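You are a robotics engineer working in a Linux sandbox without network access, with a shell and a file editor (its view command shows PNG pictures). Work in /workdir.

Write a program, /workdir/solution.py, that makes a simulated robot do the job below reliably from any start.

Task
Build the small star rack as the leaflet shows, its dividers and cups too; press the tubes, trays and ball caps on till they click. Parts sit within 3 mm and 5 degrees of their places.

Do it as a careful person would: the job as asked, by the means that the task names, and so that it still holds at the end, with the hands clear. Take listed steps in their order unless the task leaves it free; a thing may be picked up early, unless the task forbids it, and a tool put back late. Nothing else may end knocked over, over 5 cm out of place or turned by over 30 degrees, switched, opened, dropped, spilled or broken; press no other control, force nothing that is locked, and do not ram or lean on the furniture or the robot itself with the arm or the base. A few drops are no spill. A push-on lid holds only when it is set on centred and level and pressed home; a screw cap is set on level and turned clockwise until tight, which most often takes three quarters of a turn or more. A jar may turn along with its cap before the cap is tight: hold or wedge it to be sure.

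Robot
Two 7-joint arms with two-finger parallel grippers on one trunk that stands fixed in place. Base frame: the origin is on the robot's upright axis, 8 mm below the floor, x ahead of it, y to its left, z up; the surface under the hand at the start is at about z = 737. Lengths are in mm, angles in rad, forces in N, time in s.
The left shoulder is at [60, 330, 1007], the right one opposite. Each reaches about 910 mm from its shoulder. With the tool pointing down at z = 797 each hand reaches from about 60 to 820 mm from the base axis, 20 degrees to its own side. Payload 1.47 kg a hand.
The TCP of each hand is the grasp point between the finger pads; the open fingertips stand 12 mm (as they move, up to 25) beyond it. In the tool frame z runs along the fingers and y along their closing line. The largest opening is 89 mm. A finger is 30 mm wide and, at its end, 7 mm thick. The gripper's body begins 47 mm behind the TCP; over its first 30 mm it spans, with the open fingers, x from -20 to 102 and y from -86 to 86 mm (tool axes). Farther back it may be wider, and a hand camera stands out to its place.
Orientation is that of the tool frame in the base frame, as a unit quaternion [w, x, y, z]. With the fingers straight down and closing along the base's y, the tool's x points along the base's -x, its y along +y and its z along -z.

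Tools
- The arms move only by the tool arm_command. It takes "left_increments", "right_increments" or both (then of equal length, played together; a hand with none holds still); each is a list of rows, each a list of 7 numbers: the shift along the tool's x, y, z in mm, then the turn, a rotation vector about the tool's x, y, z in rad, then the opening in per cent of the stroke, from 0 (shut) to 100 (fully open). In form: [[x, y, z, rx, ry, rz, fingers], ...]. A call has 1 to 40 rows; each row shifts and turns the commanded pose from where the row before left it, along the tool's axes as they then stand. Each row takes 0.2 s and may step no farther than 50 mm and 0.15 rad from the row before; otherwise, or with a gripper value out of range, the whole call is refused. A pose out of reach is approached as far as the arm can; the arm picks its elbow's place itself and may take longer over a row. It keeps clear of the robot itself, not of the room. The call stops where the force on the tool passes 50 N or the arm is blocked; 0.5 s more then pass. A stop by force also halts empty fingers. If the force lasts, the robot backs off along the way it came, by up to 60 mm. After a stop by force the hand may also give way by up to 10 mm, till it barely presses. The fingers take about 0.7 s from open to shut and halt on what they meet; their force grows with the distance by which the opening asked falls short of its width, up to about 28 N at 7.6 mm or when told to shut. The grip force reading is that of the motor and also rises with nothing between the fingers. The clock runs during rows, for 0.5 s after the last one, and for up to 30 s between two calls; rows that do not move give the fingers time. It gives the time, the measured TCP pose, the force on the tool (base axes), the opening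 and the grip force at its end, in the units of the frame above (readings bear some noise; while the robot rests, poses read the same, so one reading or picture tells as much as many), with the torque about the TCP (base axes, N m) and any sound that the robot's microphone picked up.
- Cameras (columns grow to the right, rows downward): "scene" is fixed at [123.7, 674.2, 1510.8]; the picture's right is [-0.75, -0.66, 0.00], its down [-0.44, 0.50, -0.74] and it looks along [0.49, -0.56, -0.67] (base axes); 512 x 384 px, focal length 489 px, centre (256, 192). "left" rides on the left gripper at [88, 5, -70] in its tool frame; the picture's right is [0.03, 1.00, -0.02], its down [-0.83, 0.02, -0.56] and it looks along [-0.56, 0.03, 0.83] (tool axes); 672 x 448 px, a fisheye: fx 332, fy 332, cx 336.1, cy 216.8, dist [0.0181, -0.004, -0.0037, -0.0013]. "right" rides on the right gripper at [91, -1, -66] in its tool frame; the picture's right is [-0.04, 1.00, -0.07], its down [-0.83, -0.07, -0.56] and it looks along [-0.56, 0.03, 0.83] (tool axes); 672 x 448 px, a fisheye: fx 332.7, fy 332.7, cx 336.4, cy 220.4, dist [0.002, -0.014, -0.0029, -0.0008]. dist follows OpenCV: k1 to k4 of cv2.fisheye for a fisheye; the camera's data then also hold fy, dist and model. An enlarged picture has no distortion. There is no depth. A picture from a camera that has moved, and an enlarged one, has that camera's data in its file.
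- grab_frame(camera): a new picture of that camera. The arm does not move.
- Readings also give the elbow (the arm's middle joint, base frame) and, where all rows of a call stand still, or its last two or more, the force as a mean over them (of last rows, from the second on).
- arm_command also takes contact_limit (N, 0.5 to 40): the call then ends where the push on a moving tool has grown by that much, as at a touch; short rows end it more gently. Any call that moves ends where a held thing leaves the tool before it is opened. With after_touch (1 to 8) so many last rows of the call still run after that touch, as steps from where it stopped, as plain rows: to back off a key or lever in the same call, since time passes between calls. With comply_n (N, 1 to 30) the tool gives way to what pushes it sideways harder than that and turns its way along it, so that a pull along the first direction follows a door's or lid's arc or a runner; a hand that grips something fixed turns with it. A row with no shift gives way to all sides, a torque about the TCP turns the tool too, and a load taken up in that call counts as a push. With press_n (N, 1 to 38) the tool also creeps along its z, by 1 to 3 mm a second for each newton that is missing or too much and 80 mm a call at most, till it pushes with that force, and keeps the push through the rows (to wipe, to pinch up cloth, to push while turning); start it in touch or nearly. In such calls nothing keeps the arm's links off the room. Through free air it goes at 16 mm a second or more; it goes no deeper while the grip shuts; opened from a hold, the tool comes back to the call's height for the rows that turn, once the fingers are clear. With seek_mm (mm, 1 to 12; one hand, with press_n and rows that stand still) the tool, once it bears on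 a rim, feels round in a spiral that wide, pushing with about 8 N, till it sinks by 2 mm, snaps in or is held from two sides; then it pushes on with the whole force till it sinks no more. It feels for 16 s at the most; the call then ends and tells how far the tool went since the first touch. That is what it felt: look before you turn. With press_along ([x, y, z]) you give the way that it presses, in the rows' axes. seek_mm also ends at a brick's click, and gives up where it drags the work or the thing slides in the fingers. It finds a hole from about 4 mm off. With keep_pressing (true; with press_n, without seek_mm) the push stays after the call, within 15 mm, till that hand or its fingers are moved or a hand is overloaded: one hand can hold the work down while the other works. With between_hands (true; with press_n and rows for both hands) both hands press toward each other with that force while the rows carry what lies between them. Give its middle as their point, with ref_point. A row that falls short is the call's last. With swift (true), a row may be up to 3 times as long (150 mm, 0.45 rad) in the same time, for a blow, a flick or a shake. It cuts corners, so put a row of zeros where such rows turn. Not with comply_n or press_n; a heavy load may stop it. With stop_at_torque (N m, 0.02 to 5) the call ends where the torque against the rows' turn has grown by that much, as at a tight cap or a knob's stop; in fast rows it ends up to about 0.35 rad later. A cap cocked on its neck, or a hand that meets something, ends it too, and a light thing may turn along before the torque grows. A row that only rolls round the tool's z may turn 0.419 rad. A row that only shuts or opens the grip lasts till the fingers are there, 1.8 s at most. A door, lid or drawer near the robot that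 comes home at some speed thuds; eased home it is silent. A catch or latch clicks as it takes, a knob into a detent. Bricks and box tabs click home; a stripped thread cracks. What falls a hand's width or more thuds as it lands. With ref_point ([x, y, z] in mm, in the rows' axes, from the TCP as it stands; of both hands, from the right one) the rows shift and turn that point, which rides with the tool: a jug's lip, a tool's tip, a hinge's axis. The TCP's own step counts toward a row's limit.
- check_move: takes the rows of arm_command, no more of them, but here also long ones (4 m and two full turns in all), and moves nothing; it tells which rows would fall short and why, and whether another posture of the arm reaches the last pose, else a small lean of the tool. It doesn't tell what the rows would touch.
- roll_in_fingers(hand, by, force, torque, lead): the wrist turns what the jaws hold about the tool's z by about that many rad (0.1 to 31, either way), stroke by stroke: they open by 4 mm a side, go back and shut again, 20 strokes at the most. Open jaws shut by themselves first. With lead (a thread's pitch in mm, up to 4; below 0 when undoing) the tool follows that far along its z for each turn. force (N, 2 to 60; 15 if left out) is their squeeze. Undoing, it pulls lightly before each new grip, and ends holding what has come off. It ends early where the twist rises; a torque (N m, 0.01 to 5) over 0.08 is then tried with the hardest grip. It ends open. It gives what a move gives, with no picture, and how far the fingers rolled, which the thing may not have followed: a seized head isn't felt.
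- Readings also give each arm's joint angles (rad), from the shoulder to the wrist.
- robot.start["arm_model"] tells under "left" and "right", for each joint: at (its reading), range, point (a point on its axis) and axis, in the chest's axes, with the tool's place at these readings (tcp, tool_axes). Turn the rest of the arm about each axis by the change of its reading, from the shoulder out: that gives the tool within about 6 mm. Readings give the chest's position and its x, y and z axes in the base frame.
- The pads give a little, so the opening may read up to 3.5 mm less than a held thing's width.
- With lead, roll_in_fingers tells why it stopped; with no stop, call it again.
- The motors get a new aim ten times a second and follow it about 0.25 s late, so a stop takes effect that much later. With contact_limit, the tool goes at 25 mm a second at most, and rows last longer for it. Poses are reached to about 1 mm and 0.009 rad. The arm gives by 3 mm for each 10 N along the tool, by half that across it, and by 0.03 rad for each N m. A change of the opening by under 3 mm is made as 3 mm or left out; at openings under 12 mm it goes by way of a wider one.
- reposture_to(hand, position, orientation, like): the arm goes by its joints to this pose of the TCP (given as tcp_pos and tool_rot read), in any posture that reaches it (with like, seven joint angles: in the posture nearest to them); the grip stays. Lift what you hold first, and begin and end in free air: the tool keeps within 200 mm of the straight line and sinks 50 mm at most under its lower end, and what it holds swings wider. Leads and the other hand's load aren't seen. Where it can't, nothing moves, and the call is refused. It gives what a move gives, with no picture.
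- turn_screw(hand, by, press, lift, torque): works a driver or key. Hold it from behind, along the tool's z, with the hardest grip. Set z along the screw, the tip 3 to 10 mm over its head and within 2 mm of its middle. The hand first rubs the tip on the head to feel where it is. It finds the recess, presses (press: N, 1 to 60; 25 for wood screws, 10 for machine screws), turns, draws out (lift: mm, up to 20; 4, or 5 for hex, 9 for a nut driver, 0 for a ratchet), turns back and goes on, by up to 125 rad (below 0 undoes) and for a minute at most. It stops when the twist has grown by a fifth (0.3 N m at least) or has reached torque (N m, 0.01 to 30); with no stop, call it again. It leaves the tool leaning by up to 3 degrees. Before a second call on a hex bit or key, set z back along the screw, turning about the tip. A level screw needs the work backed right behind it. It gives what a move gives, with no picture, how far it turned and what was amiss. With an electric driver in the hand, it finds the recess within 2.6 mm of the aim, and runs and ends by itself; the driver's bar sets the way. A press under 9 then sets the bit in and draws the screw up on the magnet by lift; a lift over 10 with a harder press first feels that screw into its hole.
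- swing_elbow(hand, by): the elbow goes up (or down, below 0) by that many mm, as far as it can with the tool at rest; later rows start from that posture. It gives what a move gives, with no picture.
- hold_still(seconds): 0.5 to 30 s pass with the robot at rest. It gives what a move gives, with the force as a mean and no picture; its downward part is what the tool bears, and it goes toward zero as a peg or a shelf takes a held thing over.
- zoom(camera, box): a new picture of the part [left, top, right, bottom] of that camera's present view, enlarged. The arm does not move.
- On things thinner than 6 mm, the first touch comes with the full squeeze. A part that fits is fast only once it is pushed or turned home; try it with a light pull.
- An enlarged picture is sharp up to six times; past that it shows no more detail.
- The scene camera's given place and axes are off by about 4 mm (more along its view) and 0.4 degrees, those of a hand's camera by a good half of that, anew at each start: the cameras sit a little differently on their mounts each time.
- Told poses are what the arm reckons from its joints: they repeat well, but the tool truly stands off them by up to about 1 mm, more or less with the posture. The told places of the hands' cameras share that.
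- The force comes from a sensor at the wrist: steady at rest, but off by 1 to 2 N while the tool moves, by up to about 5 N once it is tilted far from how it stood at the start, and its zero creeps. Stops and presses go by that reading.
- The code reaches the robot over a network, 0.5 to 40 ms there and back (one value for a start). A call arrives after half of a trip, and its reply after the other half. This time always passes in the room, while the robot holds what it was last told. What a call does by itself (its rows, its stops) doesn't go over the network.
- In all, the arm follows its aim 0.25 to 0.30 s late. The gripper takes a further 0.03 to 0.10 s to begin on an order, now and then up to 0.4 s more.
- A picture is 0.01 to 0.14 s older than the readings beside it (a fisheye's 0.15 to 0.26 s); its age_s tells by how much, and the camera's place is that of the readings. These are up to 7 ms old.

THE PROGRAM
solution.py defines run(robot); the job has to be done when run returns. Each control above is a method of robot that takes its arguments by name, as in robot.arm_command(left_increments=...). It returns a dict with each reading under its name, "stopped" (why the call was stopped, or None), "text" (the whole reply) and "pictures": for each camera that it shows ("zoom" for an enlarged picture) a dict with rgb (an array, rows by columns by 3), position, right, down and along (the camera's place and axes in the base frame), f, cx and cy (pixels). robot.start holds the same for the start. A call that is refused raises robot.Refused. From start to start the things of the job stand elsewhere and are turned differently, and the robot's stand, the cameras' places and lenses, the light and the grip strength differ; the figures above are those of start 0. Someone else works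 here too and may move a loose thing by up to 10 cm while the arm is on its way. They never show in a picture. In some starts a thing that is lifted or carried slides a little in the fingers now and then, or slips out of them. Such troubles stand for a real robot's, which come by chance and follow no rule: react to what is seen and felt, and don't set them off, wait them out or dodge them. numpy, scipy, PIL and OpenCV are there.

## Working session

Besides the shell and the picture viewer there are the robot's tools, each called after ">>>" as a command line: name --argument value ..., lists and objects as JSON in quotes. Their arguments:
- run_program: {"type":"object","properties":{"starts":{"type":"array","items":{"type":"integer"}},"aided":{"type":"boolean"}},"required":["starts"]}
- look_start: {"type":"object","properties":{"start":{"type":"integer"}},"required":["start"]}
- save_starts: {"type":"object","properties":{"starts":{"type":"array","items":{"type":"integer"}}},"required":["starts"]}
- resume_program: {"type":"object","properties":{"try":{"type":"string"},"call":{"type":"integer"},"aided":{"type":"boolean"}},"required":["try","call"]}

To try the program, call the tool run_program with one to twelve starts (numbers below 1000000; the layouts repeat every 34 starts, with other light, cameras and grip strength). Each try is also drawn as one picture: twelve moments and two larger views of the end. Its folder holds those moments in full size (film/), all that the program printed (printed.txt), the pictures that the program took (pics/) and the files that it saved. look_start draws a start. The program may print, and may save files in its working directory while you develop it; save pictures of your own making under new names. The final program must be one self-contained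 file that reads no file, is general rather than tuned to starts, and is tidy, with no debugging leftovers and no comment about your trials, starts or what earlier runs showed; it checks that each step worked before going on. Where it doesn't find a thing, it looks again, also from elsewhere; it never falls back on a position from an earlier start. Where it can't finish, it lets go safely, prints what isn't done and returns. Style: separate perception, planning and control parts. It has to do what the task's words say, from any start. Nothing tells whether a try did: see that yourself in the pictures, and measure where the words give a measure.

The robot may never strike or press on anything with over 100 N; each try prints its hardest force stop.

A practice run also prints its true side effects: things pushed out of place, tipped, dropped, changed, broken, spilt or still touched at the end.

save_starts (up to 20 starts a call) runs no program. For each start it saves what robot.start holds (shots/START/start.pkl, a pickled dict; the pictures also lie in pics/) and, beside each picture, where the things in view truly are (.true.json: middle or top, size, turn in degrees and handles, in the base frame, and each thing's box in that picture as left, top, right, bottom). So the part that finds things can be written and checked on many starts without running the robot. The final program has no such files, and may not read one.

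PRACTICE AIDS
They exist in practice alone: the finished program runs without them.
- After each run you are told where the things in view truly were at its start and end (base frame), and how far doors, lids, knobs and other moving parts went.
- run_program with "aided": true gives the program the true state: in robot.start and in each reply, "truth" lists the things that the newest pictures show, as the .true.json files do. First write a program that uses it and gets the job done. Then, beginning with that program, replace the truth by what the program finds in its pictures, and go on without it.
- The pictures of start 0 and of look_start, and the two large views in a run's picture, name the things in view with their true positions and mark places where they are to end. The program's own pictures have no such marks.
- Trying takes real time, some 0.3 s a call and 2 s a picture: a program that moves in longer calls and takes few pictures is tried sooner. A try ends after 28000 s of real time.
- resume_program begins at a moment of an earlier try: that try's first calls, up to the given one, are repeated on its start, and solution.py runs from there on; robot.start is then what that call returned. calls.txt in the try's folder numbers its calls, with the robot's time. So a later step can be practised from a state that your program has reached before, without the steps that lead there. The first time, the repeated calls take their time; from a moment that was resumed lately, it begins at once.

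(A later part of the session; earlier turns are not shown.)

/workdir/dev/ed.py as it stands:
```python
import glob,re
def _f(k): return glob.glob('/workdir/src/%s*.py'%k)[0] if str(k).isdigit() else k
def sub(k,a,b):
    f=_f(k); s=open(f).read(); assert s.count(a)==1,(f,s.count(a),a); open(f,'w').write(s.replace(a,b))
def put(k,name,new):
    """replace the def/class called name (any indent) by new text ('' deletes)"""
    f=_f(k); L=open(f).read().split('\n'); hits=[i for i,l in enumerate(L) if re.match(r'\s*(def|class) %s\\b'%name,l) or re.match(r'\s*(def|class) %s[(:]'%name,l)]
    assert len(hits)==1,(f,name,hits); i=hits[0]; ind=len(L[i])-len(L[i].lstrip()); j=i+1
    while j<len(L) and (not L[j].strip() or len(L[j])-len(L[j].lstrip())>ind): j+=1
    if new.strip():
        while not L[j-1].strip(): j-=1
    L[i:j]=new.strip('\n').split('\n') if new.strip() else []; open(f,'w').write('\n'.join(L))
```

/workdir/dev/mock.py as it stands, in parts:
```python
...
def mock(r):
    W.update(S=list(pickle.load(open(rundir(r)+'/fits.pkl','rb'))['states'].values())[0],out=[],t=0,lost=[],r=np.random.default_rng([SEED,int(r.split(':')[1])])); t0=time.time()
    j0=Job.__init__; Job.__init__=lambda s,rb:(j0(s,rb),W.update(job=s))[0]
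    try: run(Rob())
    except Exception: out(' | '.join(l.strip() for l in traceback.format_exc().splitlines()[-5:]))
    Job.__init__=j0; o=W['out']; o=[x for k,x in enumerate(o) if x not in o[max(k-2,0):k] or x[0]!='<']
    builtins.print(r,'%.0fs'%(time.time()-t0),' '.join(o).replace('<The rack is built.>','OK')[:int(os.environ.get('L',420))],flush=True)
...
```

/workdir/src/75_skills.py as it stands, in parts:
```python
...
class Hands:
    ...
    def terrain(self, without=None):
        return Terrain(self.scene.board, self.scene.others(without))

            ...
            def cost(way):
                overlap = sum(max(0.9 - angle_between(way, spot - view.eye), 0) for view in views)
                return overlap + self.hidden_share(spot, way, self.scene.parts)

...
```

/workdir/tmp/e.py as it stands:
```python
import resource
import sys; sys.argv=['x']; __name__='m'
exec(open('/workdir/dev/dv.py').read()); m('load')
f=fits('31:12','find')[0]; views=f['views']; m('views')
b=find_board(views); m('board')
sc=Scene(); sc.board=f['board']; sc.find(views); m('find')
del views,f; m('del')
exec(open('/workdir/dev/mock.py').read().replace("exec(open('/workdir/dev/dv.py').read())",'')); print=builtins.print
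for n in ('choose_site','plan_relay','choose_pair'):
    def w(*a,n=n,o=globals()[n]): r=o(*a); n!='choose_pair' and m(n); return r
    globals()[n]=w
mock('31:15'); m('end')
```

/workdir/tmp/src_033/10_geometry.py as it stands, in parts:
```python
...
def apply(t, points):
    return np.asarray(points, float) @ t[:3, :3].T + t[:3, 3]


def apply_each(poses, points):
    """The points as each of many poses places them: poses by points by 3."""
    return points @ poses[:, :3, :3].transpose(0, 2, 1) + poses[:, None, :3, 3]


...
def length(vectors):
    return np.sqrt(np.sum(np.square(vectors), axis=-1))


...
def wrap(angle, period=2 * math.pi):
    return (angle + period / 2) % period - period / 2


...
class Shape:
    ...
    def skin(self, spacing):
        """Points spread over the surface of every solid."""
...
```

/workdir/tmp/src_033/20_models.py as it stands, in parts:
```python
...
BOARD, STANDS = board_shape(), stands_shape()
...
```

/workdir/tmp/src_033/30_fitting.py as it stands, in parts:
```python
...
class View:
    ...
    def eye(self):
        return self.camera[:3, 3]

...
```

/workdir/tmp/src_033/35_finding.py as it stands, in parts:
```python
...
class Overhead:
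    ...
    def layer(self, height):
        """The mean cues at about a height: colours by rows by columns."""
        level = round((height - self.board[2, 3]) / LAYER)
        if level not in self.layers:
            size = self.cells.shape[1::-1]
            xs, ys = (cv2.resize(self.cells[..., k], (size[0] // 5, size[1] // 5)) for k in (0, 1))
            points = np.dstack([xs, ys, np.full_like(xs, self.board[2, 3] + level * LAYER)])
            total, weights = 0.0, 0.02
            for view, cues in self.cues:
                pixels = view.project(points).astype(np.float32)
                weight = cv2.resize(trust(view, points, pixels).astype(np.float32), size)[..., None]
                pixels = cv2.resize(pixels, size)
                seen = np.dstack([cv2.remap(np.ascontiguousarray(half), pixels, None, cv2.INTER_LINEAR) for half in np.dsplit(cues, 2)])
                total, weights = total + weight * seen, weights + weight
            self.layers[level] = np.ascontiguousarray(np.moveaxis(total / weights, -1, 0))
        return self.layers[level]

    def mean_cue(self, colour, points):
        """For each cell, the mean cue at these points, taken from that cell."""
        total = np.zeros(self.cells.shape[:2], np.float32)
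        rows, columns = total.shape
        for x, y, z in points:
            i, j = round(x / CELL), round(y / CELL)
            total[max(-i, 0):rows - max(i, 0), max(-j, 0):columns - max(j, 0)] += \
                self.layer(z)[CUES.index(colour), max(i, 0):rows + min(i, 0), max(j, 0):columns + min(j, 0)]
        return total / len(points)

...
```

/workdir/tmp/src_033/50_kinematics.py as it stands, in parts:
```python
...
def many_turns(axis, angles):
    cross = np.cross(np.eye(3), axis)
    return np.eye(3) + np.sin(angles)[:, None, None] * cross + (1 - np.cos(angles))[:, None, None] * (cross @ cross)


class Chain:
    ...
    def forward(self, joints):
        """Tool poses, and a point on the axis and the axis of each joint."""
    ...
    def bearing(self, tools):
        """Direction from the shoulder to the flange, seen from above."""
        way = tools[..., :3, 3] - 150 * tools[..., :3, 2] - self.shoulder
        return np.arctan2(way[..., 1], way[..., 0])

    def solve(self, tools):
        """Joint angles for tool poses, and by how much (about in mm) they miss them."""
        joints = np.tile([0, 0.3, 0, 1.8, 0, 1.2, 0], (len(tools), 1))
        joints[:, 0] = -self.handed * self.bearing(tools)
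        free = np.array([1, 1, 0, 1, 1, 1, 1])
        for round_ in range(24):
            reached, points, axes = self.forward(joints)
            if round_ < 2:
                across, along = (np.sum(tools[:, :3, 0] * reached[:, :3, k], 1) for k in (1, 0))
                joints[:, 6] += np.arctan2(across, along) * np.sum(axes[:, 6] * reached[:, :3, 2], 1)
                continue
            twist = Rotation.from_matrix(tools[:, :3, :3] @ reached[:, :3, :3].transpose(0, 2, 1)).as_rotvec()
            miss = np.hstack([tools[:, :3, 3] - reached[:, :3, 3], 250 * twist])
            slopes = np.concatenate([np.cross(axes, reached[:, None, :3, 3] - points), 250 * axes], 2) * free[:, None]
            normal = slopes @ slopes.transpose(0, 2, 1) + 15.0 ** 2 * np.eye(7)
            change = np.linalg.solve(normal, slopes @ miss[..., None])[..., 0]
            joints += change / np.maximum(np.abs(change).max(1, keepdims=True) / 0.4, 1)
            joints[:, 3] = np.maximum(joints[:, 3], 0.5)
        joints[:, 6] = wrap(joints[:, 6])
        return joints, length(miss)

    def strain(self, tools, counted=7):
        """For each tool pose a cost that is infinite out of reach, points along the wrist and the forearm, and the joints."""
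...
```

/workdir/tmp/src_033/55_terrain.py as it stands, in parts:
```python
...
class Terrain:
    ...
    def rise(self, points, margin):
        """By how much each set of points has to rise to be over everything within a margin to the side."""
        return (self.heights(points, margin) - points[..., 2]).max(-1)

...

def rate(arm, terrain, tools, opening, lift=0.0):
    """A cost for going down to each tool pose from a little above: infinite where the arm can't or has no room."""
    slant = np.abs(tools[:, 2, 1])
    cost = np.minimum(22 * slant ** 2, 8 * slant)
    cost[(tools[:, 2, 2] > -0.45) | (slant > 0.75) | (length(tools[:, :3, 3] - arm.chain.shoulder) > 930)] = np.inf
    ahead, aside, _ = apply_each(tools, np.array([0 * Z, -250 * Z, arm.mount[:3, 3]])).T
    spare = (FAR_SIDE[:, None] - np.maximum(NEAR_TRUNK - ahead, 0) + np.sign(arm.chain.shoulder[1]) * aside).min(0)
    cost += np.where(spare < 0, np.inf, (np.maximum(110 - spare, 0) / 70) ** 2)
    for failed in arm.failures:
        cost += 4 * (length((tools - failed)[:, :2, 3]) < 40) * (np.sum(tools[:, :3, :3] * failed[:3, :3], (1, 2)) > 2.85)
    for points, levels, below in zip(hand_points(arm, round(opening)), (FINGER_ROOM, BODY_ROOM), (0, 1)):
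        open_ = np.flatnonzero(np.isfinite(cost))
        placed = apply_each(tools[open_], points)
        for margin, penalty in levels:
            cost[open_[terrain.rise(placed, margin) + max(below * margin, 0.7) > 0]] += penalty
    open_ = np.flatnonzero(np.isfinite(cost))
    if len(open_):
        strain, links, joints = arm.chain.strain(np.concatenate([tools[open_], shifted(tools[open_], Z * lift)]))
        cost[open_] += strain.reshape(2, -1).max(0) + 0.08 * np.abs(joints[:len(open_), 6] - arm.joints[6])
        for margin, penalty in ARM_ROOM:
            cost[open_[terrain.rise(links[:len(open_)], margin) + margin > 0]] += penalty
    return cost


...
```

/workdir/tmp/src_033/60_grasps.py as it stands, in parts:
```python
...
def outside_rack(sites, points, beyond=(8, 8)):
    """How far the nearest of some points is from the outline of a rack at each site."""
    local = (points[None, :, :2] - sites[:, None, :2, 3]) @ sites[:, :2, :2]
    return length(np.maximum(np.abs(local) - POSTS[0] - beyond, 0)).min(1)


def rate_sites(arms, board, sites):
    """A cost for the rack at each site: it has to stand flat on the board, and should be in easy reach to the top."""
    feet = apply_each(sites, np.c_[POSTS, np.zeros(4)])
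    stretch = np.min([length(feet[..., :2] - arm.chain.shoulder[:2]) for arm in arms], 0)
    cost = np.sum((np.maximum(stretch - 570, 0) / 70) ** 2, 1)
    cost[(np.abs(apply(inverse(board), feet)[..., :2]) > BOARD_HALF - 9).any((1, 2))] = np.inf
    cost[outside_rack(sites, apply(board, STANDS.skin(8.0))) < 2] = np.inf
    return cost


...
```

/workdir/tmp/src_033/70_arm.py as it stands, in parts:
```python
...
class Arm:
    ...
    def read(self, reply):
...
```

```bash
cd /workdir && python - <<'EOF'
import sys; sys.path.insert(0,'dev')
from ed import *
sub(55,'''        open_ = np.flatnonzero(np.isfinite(cost))
        placed = apply_each(tools[open_], points)
        for margin, penalty in levels:
            cost[open_[terrain.rise(placed, margin) + max(below * margin, 0.7) > 0]] += penalty
    open_ = np.flatnonzero(np.isfinite(cost))
    if len(open_):
''','''        for probes, tests in ((points[::23], levels[:1]), (points, levels)):
            for open_ in open_batches(cost):
                placed = apply_each(tools[open_], probes)
                for margin, penalty in tests:
                    cost[open_[terrain.rise(placed, margin) + max(below * margin, 0.7) > 0]] += penalty
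    for open_ in open_batches(cost):
''')
sub(55,'''def rate(arm''','''def open_batches(cost):
    """The indices of the finite costs, a few hundred at a time."""
    open_ = np.flatnonzero(np.isfinite(cost))
    return [open_[first:first + 400] for first in range(0, len(open_), 400)]


def rate(arm''')
sub(35,'"""The mean cues at about a height: colours by rows by columns."""','"""The mean cues at about a height, from 0 to 255: colours by rows by columns."""')
sub(35,'np.ascontiguousarray(np.moveaxis(total / weights, -1, 0))','np.ascontiguousarray(np.moveaxis(255 * total / weights + 0.5, -1, 0), np.uint8)')
sub(35,'total = np.zeros(self.cells.shape[:2], np.float32)','total = np.zeros(self.cells.shape[:2], np.uint16)')
sub(35,'return total / len(points)','return total / np.float32(255 * len(points))')
EOF
OMP_NUM_THREADS=1 python tmp/e.py; cat > tmp/t.py <<'EOF'
import sys,cProfile,pstats; sys.argv=['x']; __name__='m'
exec(open('/workdir/dev/mock.py').read())
pr=cProfile.Profile(); pr.enable(); mock('31:15'); pr.disable(); pstats.Stats(pr).sort_stats('cumtime').print_stats(22)
EOF
OMP_NUM_THREADS=1 python tmp/t.py | grep src/ | awk '{print $1,$2,$4,$6}'
```

```text
load peak 101 now 101 0.4
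views peak 155 now 155 0.5
board peak 267 now 237 3.1
find peak 307 now 230 19.6
del peak 307 now 230 19.6
choose_site peak 391 now 230 20.0
plan_relay peak 391 now 266 59.6
plan_relay peak 391 now 251 70.6
plan_relay peak 391 now 266 81.5
The rack is built.
31:15 68s Rcap Rcap Rcap
end peak 391 now 266 87.7
1 0.000 80.039 /workdir/src/80_job.py:194(run)
1 0.000 79.841 /workdir/src/80_job.py:177(build)
11 0.000 79.841 /workdir/src/80_job.py:161(persist)
20 0.004 76.898 /workdir/src/80_job.py:138(add_part)
20 0.001 72.200 /workdir/src/80_job.py:123(bring_part)
640 0.350 57.669 /workdir/src/55_terrain.py:99(rate)
189 0.123 54.712 /workdir/src/60_grasps.py:105(rate_grasps)
21 0.006 52.017 /workdir/src/80_job.py:76(fetch)
1398 6.463 44.453 /workdir/src/50_kinematics.py:56(solve)
824 0.142 37.527 /workdir/src/50_kinematics.py:77(strain)
3 0.003 33.537 /workdir/src/80_job.py:42(relay)
27 0.003 25.157 /workdir/src/75_skills.py:221(pick_up)
3 0.004 24.005 /workdir/src/60_grasps.py:295(plan_relay)
34376 9.484 23.779 /workdir/src/50_kinematics.py:39(forward)
10347 1.215 20.375 /workdir/src/55_terrain.py:63(rise)
10359 3.696 18.934 /workdir/src/55_terrain.py:53(heights)
3 0.007 16.184 /workdir/src/60_grasps.py:277(plan_stopover)
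95 0.003 12.450 /workdir/src/75_skills.py:46(travel)
240632 3.838 12.224 /workdir/src/50_kinematics.py:20(many_turns)
51 0.001 12.004 /workdir/src/60_grasps.py:198(plan_pick)
```

```bash
cd /workdir && python - <<'EOF'
import sys; sys.path.insert(0,'dev')
from ed import *
put(50,'solve','''    def solve(self, tools):
        """Joint angles for tool poses, and by how much (about in mm) they miss them."""
        joints = np.tile([0, 0.3, 0, 1.8, 0, 1.2, 0], (len(tools), 1))
        joints[:, 0] = -self.handed * self.bearing(tools)
        reached, _, axes = self.forward(joints)
        across, along = (np.sum(tools[:, :3, 0] * reached[:, :3, k], 1) for k in (1, 0))
        joints[:, 6] += np.arctan2(across, along) * np.sum(axes[:, 6] * reached[:, :3, 2], 1)
        misses, free = np.full(len(tools), np.inf), np.array([1, 1, 0, 1, 1, 1, 1])
        for _ in range(22):
            open_ = np.flatnonzero(misses > 0.1)
            if not len(open_):
                break
            reached, points, axes = self.forward(joints[open_])
            twist = Rotation.from_matrix(tools[open_, :3, :3] @ reached[:, :3, :3].transpose(0, 2, 1)).as_rotvec()
            miss = np.hstack([tools[open_, :3, 3] - reached[:, :3, 3], 250 * twist])
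            slopes = np.concatenate([np.cross(axes, reached[:, None, :3, 3] - points), 250 * axes], 2) * free[:, None]
            change = np.linalg.solve(slopes @ slopes.transpose(0, 2, 1) + 15.0 ** 2 * np.eye(7), slopes @ miss[..., None])[..., 0]
            joints[open_] += change / np.maximum(np.abs(change).max(1, keepdims=True) / 0.4, 1)
            joints[:, 3], misses[open_] = np.maximum(joints[:, 3], 0.5), length(miss)
        joints[:, 6] = wrap(joints[:, 6])
        return joints, misses
''')
sub(60,'''    cost[outside_rack(sites, apply(board, STANDS.skin(8.0))) < 2] = np.inf
''','''    for open_ in open_batches(cost):
        cost[open_[outside_rack(sites[open_], apply(board, STANDS.skin(8.0))) < 2]] = np.inf
''')
sub(50,'''    cross = np.cross(np.eye(3), axis)
''','''    x, y, z = axis
    cross = np.array([(0, -z, y), (z, 0, -x), (-y, x, 0)])
''')
EOF
OMP_NUM_THREADS=1 python tmp/e.py; ./mk; rm -rf runs/033_start{34,36,38,40,41,42,43,44,45,47,48}/pics; rm -rf tmp/src_033; cp -r src tmp/src_034
```

```text
load peak 101 now 101 0.4
views peak 155 now 155 0.4
board peak 267 now 237 2.8
find peak 307 now 229 18.0
del peak 307 now 229 18.0
choose_site peak 307 now 230 18.3
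plan_relay peak 307 now 257 46.5
plan_relay peak 307 now 239 54.3
plan_relay peak 307 now 257 61.5
The rack is built.
31:15 47s Rcap Rcap Rcap
end peak 307 now 257 65.5
```

>>> run_program --starts '[68,70,72,74,75,76,77,78,79,87]'

```text
start 68: the program ran to its end; ended at 935 s after 712 calls; force stops 0; side effects: none; picture: runs/034_start68/film.png
truly, at the start (base frame, mm): pink star tray middle [632.0, -16.0, 775.0], turned 99.0 degrees; purple divider middle [446.0, 55.0, 767.0], turned -179.0 degrees; purple divider middle [411.0, 37.0, 767.0], turned -155.0 degrees; purple divider middle [489.0, -103.0, 767.0], turned -177.0 degrees; purple divider middle [431.0, -96.0, 767.0], turned 166.0 degrees; purple hanging cup middle [410.0, 310.0, 768.0], turned 56.0 degrees; purple hanging cup middle [405.0, -267.0, 768.0], turned -1.0 degrees; yellow star tray middle [703.0, -328.0, 772.0], turned 130.0 degrees; orange star tray middle [611.0, 231.0, 775.0], turned 0.0 degrees; white tube middle [554.0, -310.0, 780.0], turned -96.0 degrees; white tube middle [484.0, 195.0, 780.0], turned -15.0 degrees; white tube middle [467.0, 297.0, 780.0], turned -154.0 degrees; white tube middle [517.0, -236.0, 780.0], turned -20.0 degrees; blue tube middle [453.0, 251.0, 780.0], turned 70.0 degrees; blue tube middle [523.0, -289.0, 780.0], turned 96.0 degrees; blue tube middle [489.0, 165.0, 780.0], turned -101.0 degrees
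truly, at the end (base frame, mm): pink star tray middle [582.0, -3.0, 775.0], turned 96.0 degrees; purple divider middle [579.0, 37.0, 783.0], turned 96.0 degrees; purple divider middle [583.0, -3.0, 889.0], turned -84.0 degrees; purple divider middle [587.0, -43.0, 783.0], turned -84.0 degrees; purple divider middle [583.0, -3.0, 995.0], turned 96.0 degrees; purple hanging cup middle [573.0, 102.0, 985.0], turned 96.0 degrees; purple hanging cup middle [594.0, -108.0, 985.0], turned -84.0 degrees; yellow star tray middle [582.0, -3.0, 882.0], turned -84.0 degrees; orange star tray middle [582.0, -3.0, 988.0], turned -84.0 degrees; white tube middle [651.0, -85.0, 829.0], turned -37.0 degrees; white tube middle [514.0, 79.0, 829.0], turned -15.0 degrees; white tube middle [633.0, 91.0, 829.0], turned -168.0 degrees; white tube middle [531.0, -96.0, 829.0], turned -4.0 degrees; blue tube middle [633.0, 90.0, 935.0], turned 161.0 degrees; blue tube middle [531.0, -96.0, 935.0], turned 111.0 degrees; blue tube middle [514.0, 79.0, 935.0], turned -101.0 degrees
The rack is built.
wall 1360 sim 935 cpu 83 calls 712

start 70: the program ran to its end; ended at 1296 s after 932 calls; force stops 0; side effects: none; picture: runs/034_start70/film.png
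truly, at the start (base frame, mm): pink star tray middle [625.0, -55.0, 769.0], turned -35.0 degrees; purple divider middle [449.0, 67.0, 761.0], turned 178.0 degrees; purple divider middle [402.0, 90.0, 761.0], turned -34.0 degrees; purple divider middle [443.0, -83.0, 761.0], turned 178.0 degrees; purple divider middle [393.0, -81.0, 761.0], turned -20.0 degrees; purple hanging cup middle [418.0, 312.0, 762.0], turned -54.0 degrees; purple hanging cup middle [394.0, -324.0, 762.0], turned -93.0 degrees; yellow star tray middle [611.0, 317.0, 766.0], turned 78.0 degrees; orange star tray middle [636.0, -310.0, 769.0], turned 48.0 degrees; white tube middle [457.0, -290.0, 774.0], turned 169.0 degrees; white tube middle [453.0, -367.0, 774.0], turned 72.0 degrees; white tube middle [507.0, 294.0, 774.0], turned 162.0 degrees; white tube middle [492.0, -251.0, 774.0], turned 161.0 degrees; blue tube middle [476.0, -179.0, 774.0], turned 63.0 degrees; blue tube middle [497.0, 357.0, 774.0], turned -48.0 degrees; blue tube middle [468.0, 175.0, 774.0], turned 75.0 degrees
truly, at the end (base frame, mm): pink star tray middle [559.0, -11.0, 769.0], turned -92.0 degrees; purple divider middle [557.0, -51.0, 777.0], turned 88.0 degrees; purple divider middle [560.0, -11.0, 883.0], turned -92.0 degrees; purple divider middle [561.0, 29.0, 777.0], turned -92.0 degrees; purple divider middle [559.0, -11.0, 989.0], turned -92.0 degrees; purple hanging cup middle [563.0, 95.0, 979.0], turned 88.0 degrees; purple hanging cup middle [556.0, -116.0, 979.0], turned -92.0 degrees; yellow star tray middle [559.0, -11.0, 876.0], turned 88.0 degrees; orange star tray middle [559.0, -11.0, 982.0], turned 88.0 degrees; white tube middle [615.0, -101.0, 823.0], turned -176.0 degrees; white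 tube middle [495.0, -96.0, 823.0], turned 101.0 degrees; white tube middle [623.0, 75.0, 823.0], turned 146.0 degrees; white tube middle [503.0, 80.0, 823.0], turned -170.0 degrees; blue tube middle [615.0, -101.0, 929.0], turned 32.0 degrees; blue tube middle [503.0, 80.0, 929.0], turned -91.0 degrees; blue tube middle [495.0, -96.0, 929.0], turned 45.0 degrees
The rack is built.
wall 1757 sim 1296 cpu 144 calls 932

start 72: the program ran to its end; ended at 1173 s after 840 calls; force stops 0; side effects: none; picture: runs/034_start72/film.png
truly, at the start (base frame, mm): pink star tray middle [537.0, -95.0, 768.0], turned -173.0 degrees; purple divider middle [343.0, -20.0, 764.0], turned 159.0 degrees; purple divider middle [308.0, -15.0, 764.0], turned 177.0 degrees; purple divider middle [309.0, -177.0, 764.0], turned 177.0 degrees; purple divider middle [280.0, -166.0, 764.0], turned 175.0 degrees; purple hanging cup middle [330.0, 268.0, 765.0], turned -86.0 degrees; purple hanging cup middle [281.0, -447.0, 765.0], turned -93.0 degrees; yellow star tray middle [495.0, -400.0, 772.0], turned -39.0 degrees; orange star tray middle [530.0, 142.0, 772.0], turned -98.0 degrees; white tube middle [365.0, -333.0, 777.0], turned 25.0 degrees; white tube middle [339.0, -382.0, 777.0], turned 67.0 degrees; white tube middle [383.0, 219.0, 777.0], turned -92.0 degrees; white tube middle [405.0, 246.0, 777.0], turned 122.0 degrees; blue tube middle [353.0, -282.0, 777.0], turned -160.0 degrees; blue tube middle [375.0, 90.0, 777.0], turned -2.0 degrees; blue tube middle [380.0, 155.0, 777.0], turned -66.0 degrees
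truly, at the end (base frame, mm): pink star tray middle [484.0, -64.0, 772.0], turned -96.0 degrees; purple divider middle [489.0, -24.0, 780.0], turned 84.0 degrees; purple divider middle [481.0, -104.0, 780.0], turned -96.0 degrees; purple divider middle [484.0, -65.0, 992.0], turned -96.0 degrees; purple divider middle [484.0, -64.0, 886.0], turned 84.0 degrees; purple hanging cup middle [494.0, 41.0, 982.0], turned 84.0 degrees; purple hanging cup middle [474.0, -169.0, 982.0], turned -96.0 degrees; yellow star tray middle [484.0, -64.0, 878.0], turned 84.0 degrees; orange star tray middle [484.0, -64.0, 984.0], turned -96.0 degrees; white tube middle [535.0, -158.0, 825.0], turned 40.0 degrees; white tube middle [416.0, -146.0, 825.0], turned 97.0 degrees; white tube middle [553.0, 17.0, 825.0], turned -107.0 degrees; white tube middle [433.0, 29.0, 825.0], turned 92.0 degrees; blue tube middle [535.0, -158.0, 931.0], turned -145.0 degrees; blue tube middle [553.0, 17.0, 931.0], turned -3.0 degrees; blue tube middle [433.0, 29.0, 931.0], turned -80.0 degrees
The rack is built.
wall 1593 sim 1173 cpu 115 calls 840

start 74: the program ran to its end; ended at 1089 s after 788 calls; force stops 0; side effects: none; picture: runs/034_start74/film.png
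truly, at the start (base frame, mm): pink star tray middle [590.0, 2.0, 764.0], turned -121.0 degrees; purple divider middle [452.0, 121.0, 755.0], turned -38.0 degrees; purple divider middle [422.0, 134.0, 755.0], turned 143.0 degrees; purple divider middle [430.0, -27.0, 755.0], turned -137.0 degrees; purple divider middle [369.0, -26.0, 755.0], turned -173.0 degrees; purple hanging cup middle [669.0, 358.0, 757.0], turned -144.0 degrees; purple hanging cup middle [355.0, -264.0, 757.0], turned 13.0 degrees; yellow star tray middle [642.0, 221.0, 764.0], turned -179.0 degrees; orange star tray middle [613.0, -328.0, 760.0], turned 41.0 degrees; white tube middle [446.0, -317.0, 769.0], turned -141.0 degrees; white tube middle [526.0, 343.0, 769.0], turned -150.0 degrees; white tube middle [477.0, -124.0, 769.0], turned 56.0 degrees; white tube middle [545.0, 385.0, 769.0], turned 131.0 degrees; blue tube middle [443.0, -253.0, 769.0], turned -84.0 degrees; blue tube middle [508.0, 265.0, 769.0], turned -39.0 degrees; blue tube middle [505.0, 315.0, 769.0], turned -161.0 degrees
truly, at the end (base frame, mm): pink star tray middle [572.0, 19.0, 764.0], turned -97.0 degrees; purple divider middle [577.0, 59.0, 771.0], turned -97.0 degrees; purple divider middle [572.0, 19.0, 984.0], turned 83.0 degrees; purple divider middle [568.0, -21.0, 771.0], turned -97.0 degrees; purple divider middle [573.0, 19.0, 877.0], turned -97.0 degrees; purple hanging cup middle [586.0, 123.0, 973.0], turned 83.0 degrees; purple hanging cup middle [561.0, -86.0, 973.0], turned -97.0 degrees; yellow star tray middle [572.0, 19.0, 870.0], turned 83.0 degrees; orange star tray middle [572.0, 19.0, 976.0], turned 83.0 degrees; white tube middle [622.0, -76.0, 817.0], turned -112.0 degrees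; white tube middle [642.0, 99.0, 817.0], turned 179.0 degrees; white tube middle [523.0, 113.0, 817.0], turned 69.0 degrees; white tube middle [503.0, -62.0, 817.0], turned 76.0 degrees; blue tube middle [503.0, -62.0, 923.0], turned -56.0 degrees; blue tube middle [523.0, 113.0, 923.0], turned -56.0 degrees; blue tube middle [642.0, 99.0, 923.0], turned -87.0 degrees
The rack is built.
wall 1531 sim 1089 cpu 101 calls 786

start 75: the program ran to its end; ended at 1067 s after 782 calls; force stops 0; side effects: none; picture: runs/034_start75/film.png
truly, at the start (base frame, mm): pink star tray middle [554.0, -228.0, 773.0], turned 162.0 degrees; purple divider middle [426.0, -94.0, 765.0], turned -27.0 degrees; purple divider middle [397.0, -69.0, 765.0], turned 173.0 degrees; purple divider middle [430.0, -224.0, 765.0], turned 173.0 degrees; purple divider middle [364.0, -233.0, 765.0], turned -5.0 degrees; purple hanging cup middle [416.0, 172.0, 766.0], turned -6.0 degrees; purple hanging cup middle [363.0, -416.0, 766.0], turned -66.0 degrees; yellow star tray middle [632.0, 73.0, 773.0], turned -11.0 degrees; orange star tray middle [620.0, -445.0, 773.0], turned 74.0 degrees; white tube middle [439.0, -466.0, 778.0], turned -143.0 degrees; white tube middle [519.0, 122.0, 778.0], turned 126.0 degrees; white tube middle [460.0, -335.0, 778.0], turned -161.0 degrees; white tube middle [503.0, 195.0, 778.0], turned -3.0 degrees; blue tube middle [412.0, -499.0, 778.0], turned 24.0 degrees; blue tube middle [487.0, 74.0, 778.0], turned -17.0 degrees; blue tube middle [468.0, -386.0, 778.0], turned -56.0 degrees
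truly, at the end (base frame, mm): pink star tray middle [544.0, -123.0, 773.0], turned 83.0 degrees; purple divider middle [539.0, -163.0, 781.0], turned -97.0 degrees; purple divider middle [544.0, -124.0, 887.0], turned 83.0 degrees; purple divider middle [548.0, -84.0, 781.0], turned -97.0 degrees; purple divider middle [543.0, -123.0, 993.0], turned 83.0 degrees; purple hanging cup middle [557.0, -19.0, 983.0], turned 83.0 degrees; purple hanging cup middle [532.0, -228.0, 983.0], turned -97.0 degrees; yellow star tray middle [544.0, -123.0, 879.0], turned 83.0 degrees; orange star tray middle [544.0, -123.0, 986.0], turned 83.0 degrees; white tube middle [593.0, -218.0, 826.0], turned -113.0 degrees; white tube middle [494.0, -29.0, 826.0], turned 108.0 degrees; white tube middle [473.0, -203.0, 826.0], turned -146.0 degrees; white tube middle [614.0, -43.0, 826.0], turned 38.0 degrees; blue tube middle [494.0, -29.0, 932.0], turned 81.0 degrees; blue tube middle [473.0, -203.0, 932.0], turned -45.0 degrees; blue tube middle [593.0, -218.0, 932.0], turned -41.0 degrees
The rack is built.
wall 1489 sim 1067 cpu 98 calls 782

start 76: the program ran to its end; ended at 1068 s after 798 calls; force stops 0; side effects: none; picture: runs/034_start76/film.png
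truly, at the start (base frame, mm): pink star tray middle [602.0, -37.0, 768.0], turned 177.0 degrees; purple divider middle [438.0, 2.0, 759.0], turned -31.0 degrees; purple divider middle [397.0, 18.0, 759.0], turned -29.0 degrees; purple divider middle [414.0, -149.0, 759.0], turned -47.0 degrees; purple divider middle [351.0, -120.0, 759.0], turned 163.0 degrees; purple hanging cup middle [420.0, 201.0, 761.0], turned 82.0 degrees; purple hanging cup middle [499.0, -451.0, 761.0], turned 104.0 degrees; yellow star tray middle [635.0, 185.0, 768.0], turned 68.0 degrees; orange star tray middle [641.0, -384.0, 764.0], turned -96.0 degrees; white tube middle [413.0, -410.0, 773.0], turned 177.0 degrees; white tube middle [515.0, 151.0, 773.0], turned 143.0 degrees; white tube middle [484.0, 232.0, 773.0], turned 48.0 degrees; white tube middle [447.0, -283.0, 773.0], turned -113.0 degrees; blue tube middle [456.0, -319.0, 773.0], turned -122.0 degrees; blue tube middle [525.0, 275.0, 773.0], turned -173.0 degrees; blue tube middle [438.0, -352.0, 773.0], turned -101.0 degrees
truly, at the end (base frame, mm): pink star tray middle [559.0, -47.0, 768.0], turned -96.0 degrees; purple divider middle [564.0, -8.0, 775.0], turned -96.0 degrees; purple divider middle [559.0, -48.0, 882.0], turned -96.0 degrees; purple divider middle [555.0, -87.0, 775.0], turned -96.0 degrees; purple divider middle [560.0, -48.0, 988.0], turned 84.0 degrees; purple hanging cup middle [571.0, 57.0, 978.0], turned 84.0 degrees; purple hanging cup middle [549.0, -152.0, 978.0], turned -96.0 degrees; yellow star tray middle [559.0, -47.0, 874.0], turned 84.0 degrees; orange star tray middle [559.0, -47.0, 980.0], turned -96.0 degrees; white tube middle [609.0, -142.0, 821.0], turned -152.0 degrees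; white tube middle [629.0, 33.0, 821.0], turned 129.0 degrees; white tube middle [509.0, 47.0, 821.0], turned 34.0 degrees; white tube middle [490.0, -128.0, 821.0], turned -97.0 degrees; blue tube middle [609.0, -141.0, 927.0], turned -107.0 degrees; blue tube middle [509.0, 47.0, 927.0], turned 157.0 degrees; blue tube middle [490.0, -128.0, 927.0], turned -71.0 degrees
The rack is built.
wall 1523 sim 1068 cpu 105 calls 798

start 77: the program ran to its end; ended at 1099 s after 796 calls; force stops 0; side effects: none; picture: runs/034_start77/film.png
truly, at the start (base frame, mm): pink star tray middle [619.0, 32.0, 771.0], turned 112.0 degrees; purple divider middle [425.0, 92.0, 763.0], turned -145.0 degrees; purple divider middle [360.0, 65.0, 763.0], turned 175.0 degrees; purple divider middle [430.0, -65.0, 763.0], turned 1.0 degrees; purple divider middle [380.0, -80.0, 763.0], turned -159.0 degrees; purple hanging cup middle [377.0, 334.0, 764.0], turned 82.0 degrees; purple hanging cup middle [373.0, -377.0, 764.0], turned -1.0 degrees; yellow star tray middle [660.0, -290.0, 771.0], turned 50.0 degrees; orange star tray middle [601.0, 283.0, 771.0], turned 89.0 degrees; white tube middle [453.0, 234.0, 776.0], turned 127.0 degrees; white tube middle [459.0, -346.0, 776.0], turned -144.0 degrees; white tube middle [463.0, 291.0, 776.0], turned 80.0 degrees; white tube middle [450.0, -256.0, 776.0], turned 127.0 degrees; blue tube middle [472.0, 324.0, 776.0], turned -98.0 degrees; blue tube middle [458.0, 175.0, 776.0], turned -55.0 degrees; blue tube middle [453.0, -303.0, 776.0], turned -75.0 degrees
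truly, at the end (base frame, mm): pink star tray middle [552.0, -7.0, 771.0], turned 89.0 degrees; purple divider middle [553.0, 33.0, 779.0], turned -91.0 degrees; purple divider middle [552.0, -8.0, 885.0], turned -91.0 degrees; purple divider middle [552.0, -47.0, 779.0], turned 89.0 degrees; purple divider middle [553.0, -7.0, 991.0], turned -91.0 degrees; purple hanging cup middle [554.0, 98.0, 981.0], turned 89.0 degrees; purple hanging cup middle [551.0, -112.0, 981.0], turned -91.0 degrees; yellow star tray middle [552.0, -7.0, 877.0], turned 89.0 degrees; orange star tray middle [552.0, -7.0, 984.0], turned 89.0 degrees; white tube middle [613.0, 80.0, 824.0], turned 110.0 degrees; white tube middle [491.0, -94.0, 824.0], turned -116.0 degrees; white tube middle [493.0, 82.0, 824.0], turned 48.0 degrees; white tube middle [611.0, -96.0, 824.0], turned 141.0 degrees; blue tube middle [613.0, 80.0, 931.0], turned 125.0 degrees; blue tube middle [493.0, 82.0, 931.0], turned -73.0 degrees; blue tube middle [491.0, -94.0, 931.0], turned -46.0 degrees
The rack is built.
wall 1546 sim 1099 cpu 91 calls 795

start 78: the program ran to its end; ended at 1205 s after 861 calls; force stops 0; side effects: none; picture: runs/034_start78/film.png
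truly, at the start (base frame, mm): pink star tray middle [551.0, -22.0, 773.0], turned -55.0 degrees; purple divider middle [399.0, 104.0, 764.0], turned 167.0 degrees; purple divider middle [361.0, 95.0, 764.0], turned 173.0 degrees; purple divider middle [375.0, -41.0, 764.0], turned 160.0 degrees; purple divider middle [330.0, -48.0, 764.0], turned 171.0 degrees; purple hanging cup middle [422.0, 336.0, 766.0], turned -2.0 degrees; purple hanging cup middle [306.0, -274.0, 766.0], turned -79.0 degrees; yellow star tray middle [568.0, 245.0, 773.0], turned -90.0 degrees; orange star tray middle [555.0, -348.0, 769.0], turned 18.0 degrees; white tube middle [427.0, -222.0, 778.0], turned 129.0 degrees; white tube middle [474.0, 336.0, 778.0], turned 174.0 degrees; white tube middle [414.0, -333.0, 778.0], turned 83.0 degrees; white tube middle [389.0, -186.0, 778.0], turned 94.0 degrees; blue tube middle [460.0, 271.0, 778.0], turned -77.0 degrees; blue tube middle [464.0, 307.0, 778.0], turned -14.0 degrees; blue tube middle [464.0, 174.0, 778.0], turned 113.0 degrees
truly, at the end (base frame, mm): pink star tray middle [523.0, -22.0, 773.0], turned -81.0 degrees; purple divider middle [529.0, -61.0, 780.0], turned 99.0 degrees; purple divider middle [523.0, -22.0, 886.0], turned 99.0 degrees; purple divider middle [516.0, 17.0, 780.0], turned 99.0 degrees; purple divider middle [523.0, -22.0, 993.0], turned 99.0 degrees; purple hanging cup middle [506.0, 82.0, 982.0], turned 99.0 degrees; purple hanging cup middle [541.0, -126.0, 982.0], turned -81.0 degrees; yellow star tray middle [523.0, -22.0, 879.0], turned -81.0 degrees; orange star tray middle [523.0, -22.0, 985.0], turned 99.0 degrees; white tube middle [596.0, -99.0, 826.0], turned 145.0 degrees; white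 tube middle [568.0, 74.0, 826.0], turned 145.0 degrees; white tube middle [478.0, -119.0, 826.0], turned 110.0 degrees; blue tube middle [568.0, 75.0, 932.0], turned -91.0 degrees; blue tube middle [449.0, 55.0, 932.0], turned -43.0 degrees; blue tube middle [597.0, -99.0, 932.0], turned 83.0 degrees; blue tube middle [478.0, -119.0, 932.0], turned -18.0 degrees
The rack is built.
wall 1697 sim 1205 cpu 117 calls 860

start 79: the program ran to its end; ended at 1900 s after 1305 calls; force stops 1, the hardest at 50 N; side effects: none; picture: runs/034_start79/film.png
truly, at the start (base frame, mm): pink star tray middle [593.0, -36.0, 759.0], turned 70.0 degrees; purple divider middle [439.0, -18.0, 750.0], turned 169.0 degrees; purple divider middle [381.0, -15.0, 750.0], turned -175.0 degrees; purple divider middle [446.0, -145.0, 750.0], turned 178.0 degrees; purple divider middle [381.0, -160.0, 750.0], turned -179.0 degrees; purple hanging cup middle [420.0, 251.0, 752.0], turned 5.0 degrees; purple hanging cup middle [406.0, -399.0, 752.0], turned -135.0 degrees; yellow star tray middle [611.0, 202.0, 759.0], turned 87.0 degrees; orange star tray middle [661.0, -347.0, 759.0], turned 37.0 degrees; white tube middle [497.0, -401.0, 764.0], turned 95.0 degrees; white tube middle [511.0, 168.0, 764.0], turned 74.0 degrees; white tube middle [516.0, 214.0, 764.0], turned 166.0 degrees; white tube middle [474.0, 265.0, 764.0], turned -131.0 degrees; blue tube middle [478.0, -241.0, 764.0], turned -49.0 degrees; blue tube middle [465.0, -300.0, 764.0], turned -148.0 degrees; blue tube middle [466.0, -350.0, 764.0], turned -148.0 degrees
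truly, at the end (base frame, mm): pink star tray middle [549.0, -53.0, 759.0], turned 89.0 degrees; purple divider middle [550.0, -13.0, 766.0], turned 89.0 degrees; purple divider middle [549.0, -52.0, 979.0], turned 89.0 degrees; purple divider middle [548.0, -93.0, 766.0], turned -91.0 degrees; purple divider middle [548.0, -53.0, 873.0], turned -91.0 degrees; purple hanging cup middle [424.0, 251.0, 752.0], turned 5.0 degrees; purple hanging cup middle [410.0, -399.0, 752.0], turned -135.0 degrees; yellow star tray middle [549.0, -53.0, 865.0], turned 89.0 degrees; orange star tray middle [549.0, -53.0, 971.0], turned 89.0 degrees; white tube middle [608.0, -141.0, 812.0], turned 124.0 degrees; white tube middle [488.0, -140.0, 812.0], turned 45.0 degrees; white tube middle [610.0, 35.0, 812.0], turned 151.0 degrees; white tube middle [490.0, 36.0, 812.0], turned -161.0 degrees; blue tube middle [490.0, 36.0, 918.0], turned -18.0 degrees; blue tube middle [488.0, -140.0, 918.0], turned -132.0 degrees; blue tube middle [608.0, -141.0, 918.0], turned -132.0 degrees
Stopped: no hand can get at the white cap.
Steps not done: 9 (white cap), 10 (purpl
wall 2404 sim 1900 cpu 239 calls 1304

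start 87: the program ran to its end; ended at 1334 s after 930 calls; force stops 0; side effects: none; picture: runs/034_start87/film.png
truly, at the start (base frame, mm): pink star tray middle [683.0, -33.0, 770.0], turned 8.0 degrees; purple divider middle [515.0, 89.0, 761.0], turned 175.0 degrees; purple divider middle [465.0, 93.0, 761.0], turned 175.0 degrees; purple divider middle [502.0, -61.0, 761.0], turned 175.0 degrees; purple divider middle [473.0, -45.0, 761.0], turned 166.0 degrees; purple hanging cup middle [492.0, 345.0, 763.0], turned 173.0 degrees; purple hanging cup middle [410.0, -337.0, 763.0], turned -84.0 degrees; yellow star tray middle [709.0, 209.0, 770.0], turned 98.0 degrees; orange star tray middle [737.0, -242.0, 766.0], turned -71.0 degrees; white tube middle [515.0, -255.0, 775.0], turned 58.0 degrees; white tube middle [543.0, -264.0, 775.0], turned 174.0 degrees; white tube middle [562.0, 237.0, 775.0], turned 161.0 degrees; white tube middle [598.0, 345.0, 775.0], turned 83.0 degrees; blue tube middle [503.0, -194.0, 775.0], turned -81.0 degrees; blue tube middle [538.0, 206.0, 775.0], turned 107.0 degrees; blue tube middle [590.0, 298.0, 775.0], turned -142.0 degrees
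truly, at the end (base frame, mm): pink star tray middle [608.0, -17.0, 770.0], turned 85.0 degrees; purple divider middle [608.0, -17.0, 990.0], turned 85.0 degrees; purple divider middle [608.0, -17.0, 884.0], turned 85.0 degrees; purple divider middle [605.0, -56.0, 777.0], turned -95.0 degrees; purple divider middle [611.0, 23.0, 777.0], turned -95.0 degrees; purple hanging cup middle [617.0, 88.0, 980.0], turned 85.0 degrees; purple hanging cup middle [599.0, -122.0, 980.0], turned -95.0 degrees; yellow star tray middle [608.0, -17.0, 876.0], turned 85.0 degrees; orange star tray middle [608.0, -17.0, 982.0], turned -95.0 degrees; white tube middle [540.0, -99.0, 823.0], turned 73.0 degrees; white tube middle [660.0, -110.0, 823.0], turned 99.0 degrees; white tube middle [556.0, 76.0, 823.0], turned 145.0 degrees; white tube middle [675.0, 66.0, 823.0], turned 114.0 degrees; blue tube middle [540.0, -99.0, 929.0], turned -66.0 degrees; blue tube middle [556.0, 76.0, 929.0], turned 92.0 degrees; blue tube middle [675.0, 65.0, 929.0], turned 157.0 degrees
The rack is built.
wall 1826 sim 1334 cpu 123 calls 930
```

```bash
cd /workdir; for d in runs/034*; do echo "${d#runs/034_start}: $(grep RECOVER $d/log.txt | sed -E 's/ *([0-9]+)\.[0-9] #[0-9]+ RECOVER the /\1 /; s/the //g' | cut -c1-48 | tr '\n' ';' | cut -c1-800)"; done; grep -n "STOP" runs/034_start79/log.txt | cut -c1-200
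```

```text
68: 
70: 964 white cap is not in right hand;1080 purple cup does not lie as it seemed to;1120 purple cup does not lie as it seemed to;1169 purple cup does not lie as it seemed to;1199 purple cup does not lie as it seemed to;1228 purple cup does not lie as it seemed to;1252 purple cup does not lie as it seemed to;
72: 857 white cap is not in right hand;
74: 558 orange tray is not in right hand;588 orange tray does not lie as it seemed to;
75: 68 white cap does not lie as it seemed to;183 white tube is not in left hand;
76: 
77: 961 purple cup is askew in hand;1001 right arm fell short;1028 purple cup does not lie as it seemed to;
78: 937 white cap is not in right hand;1142 purple cup is not in right hand;1160 purple cup is not in right hand;
79: 151 white cap does not lie as it seemed to;532 purple divider is not in left hand;615 purple divider does not lie as it seemed to;846 purple divider is not in right hand;959 purple divider does not go into its place;968 purple divider met something on its way down;978 purple divider met something on its way down;986 purple divider met something on its way down;995 purple divider met something on its way down;1005 purple divider met something on its way dow;1026 purple divider is not in right hand;1047 purple divider is not in right hand;1069 purple divider is not in right hand;1095 purple divider is not in right hand;1436 white cap is not in right hand;1523 white cap does not lie as it seemed to;1559.2 #1112 RECOVER no hand can get at white ca;1596.4 #1133 RECOVER no hand can get at white 
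87: 141 purple divider is not in right hand;187 purple divider does not lie as it seemed to;194 purple divider is hard to get at;739 orange tray does not lie as it seemed to;770 rack is not where it was;787 rack is not where it was;804 rack is not where it was;821 rack is not where it was;833 orange tray is not in right hand;1260 purple cup does not lie as it seemed to;
330: 532.1 #372    STOP stopped in row 9 (left hand): the held thing left the tool; the commanded pose is now the measured one
685:1026.8 #759    STOP stopped in row 7 (right hand): the held thing left the tool; the commanded pose is now the measured one
702:1046.1 #774    STOP stopped in row 1 (right hand): the force on the tool passed its limit at 50 N (the readings are from after the stop); the commanded pose is now the measured one
743:1095.4 #810    STOP stopped in row 9 (right hand): the held thing left the tool; the commanded pose is now the measured one
939:1436.8 #1031    STOP stopped in row 12 (right hand): the held thing left the tool; the commanded pose is now the measured one
```

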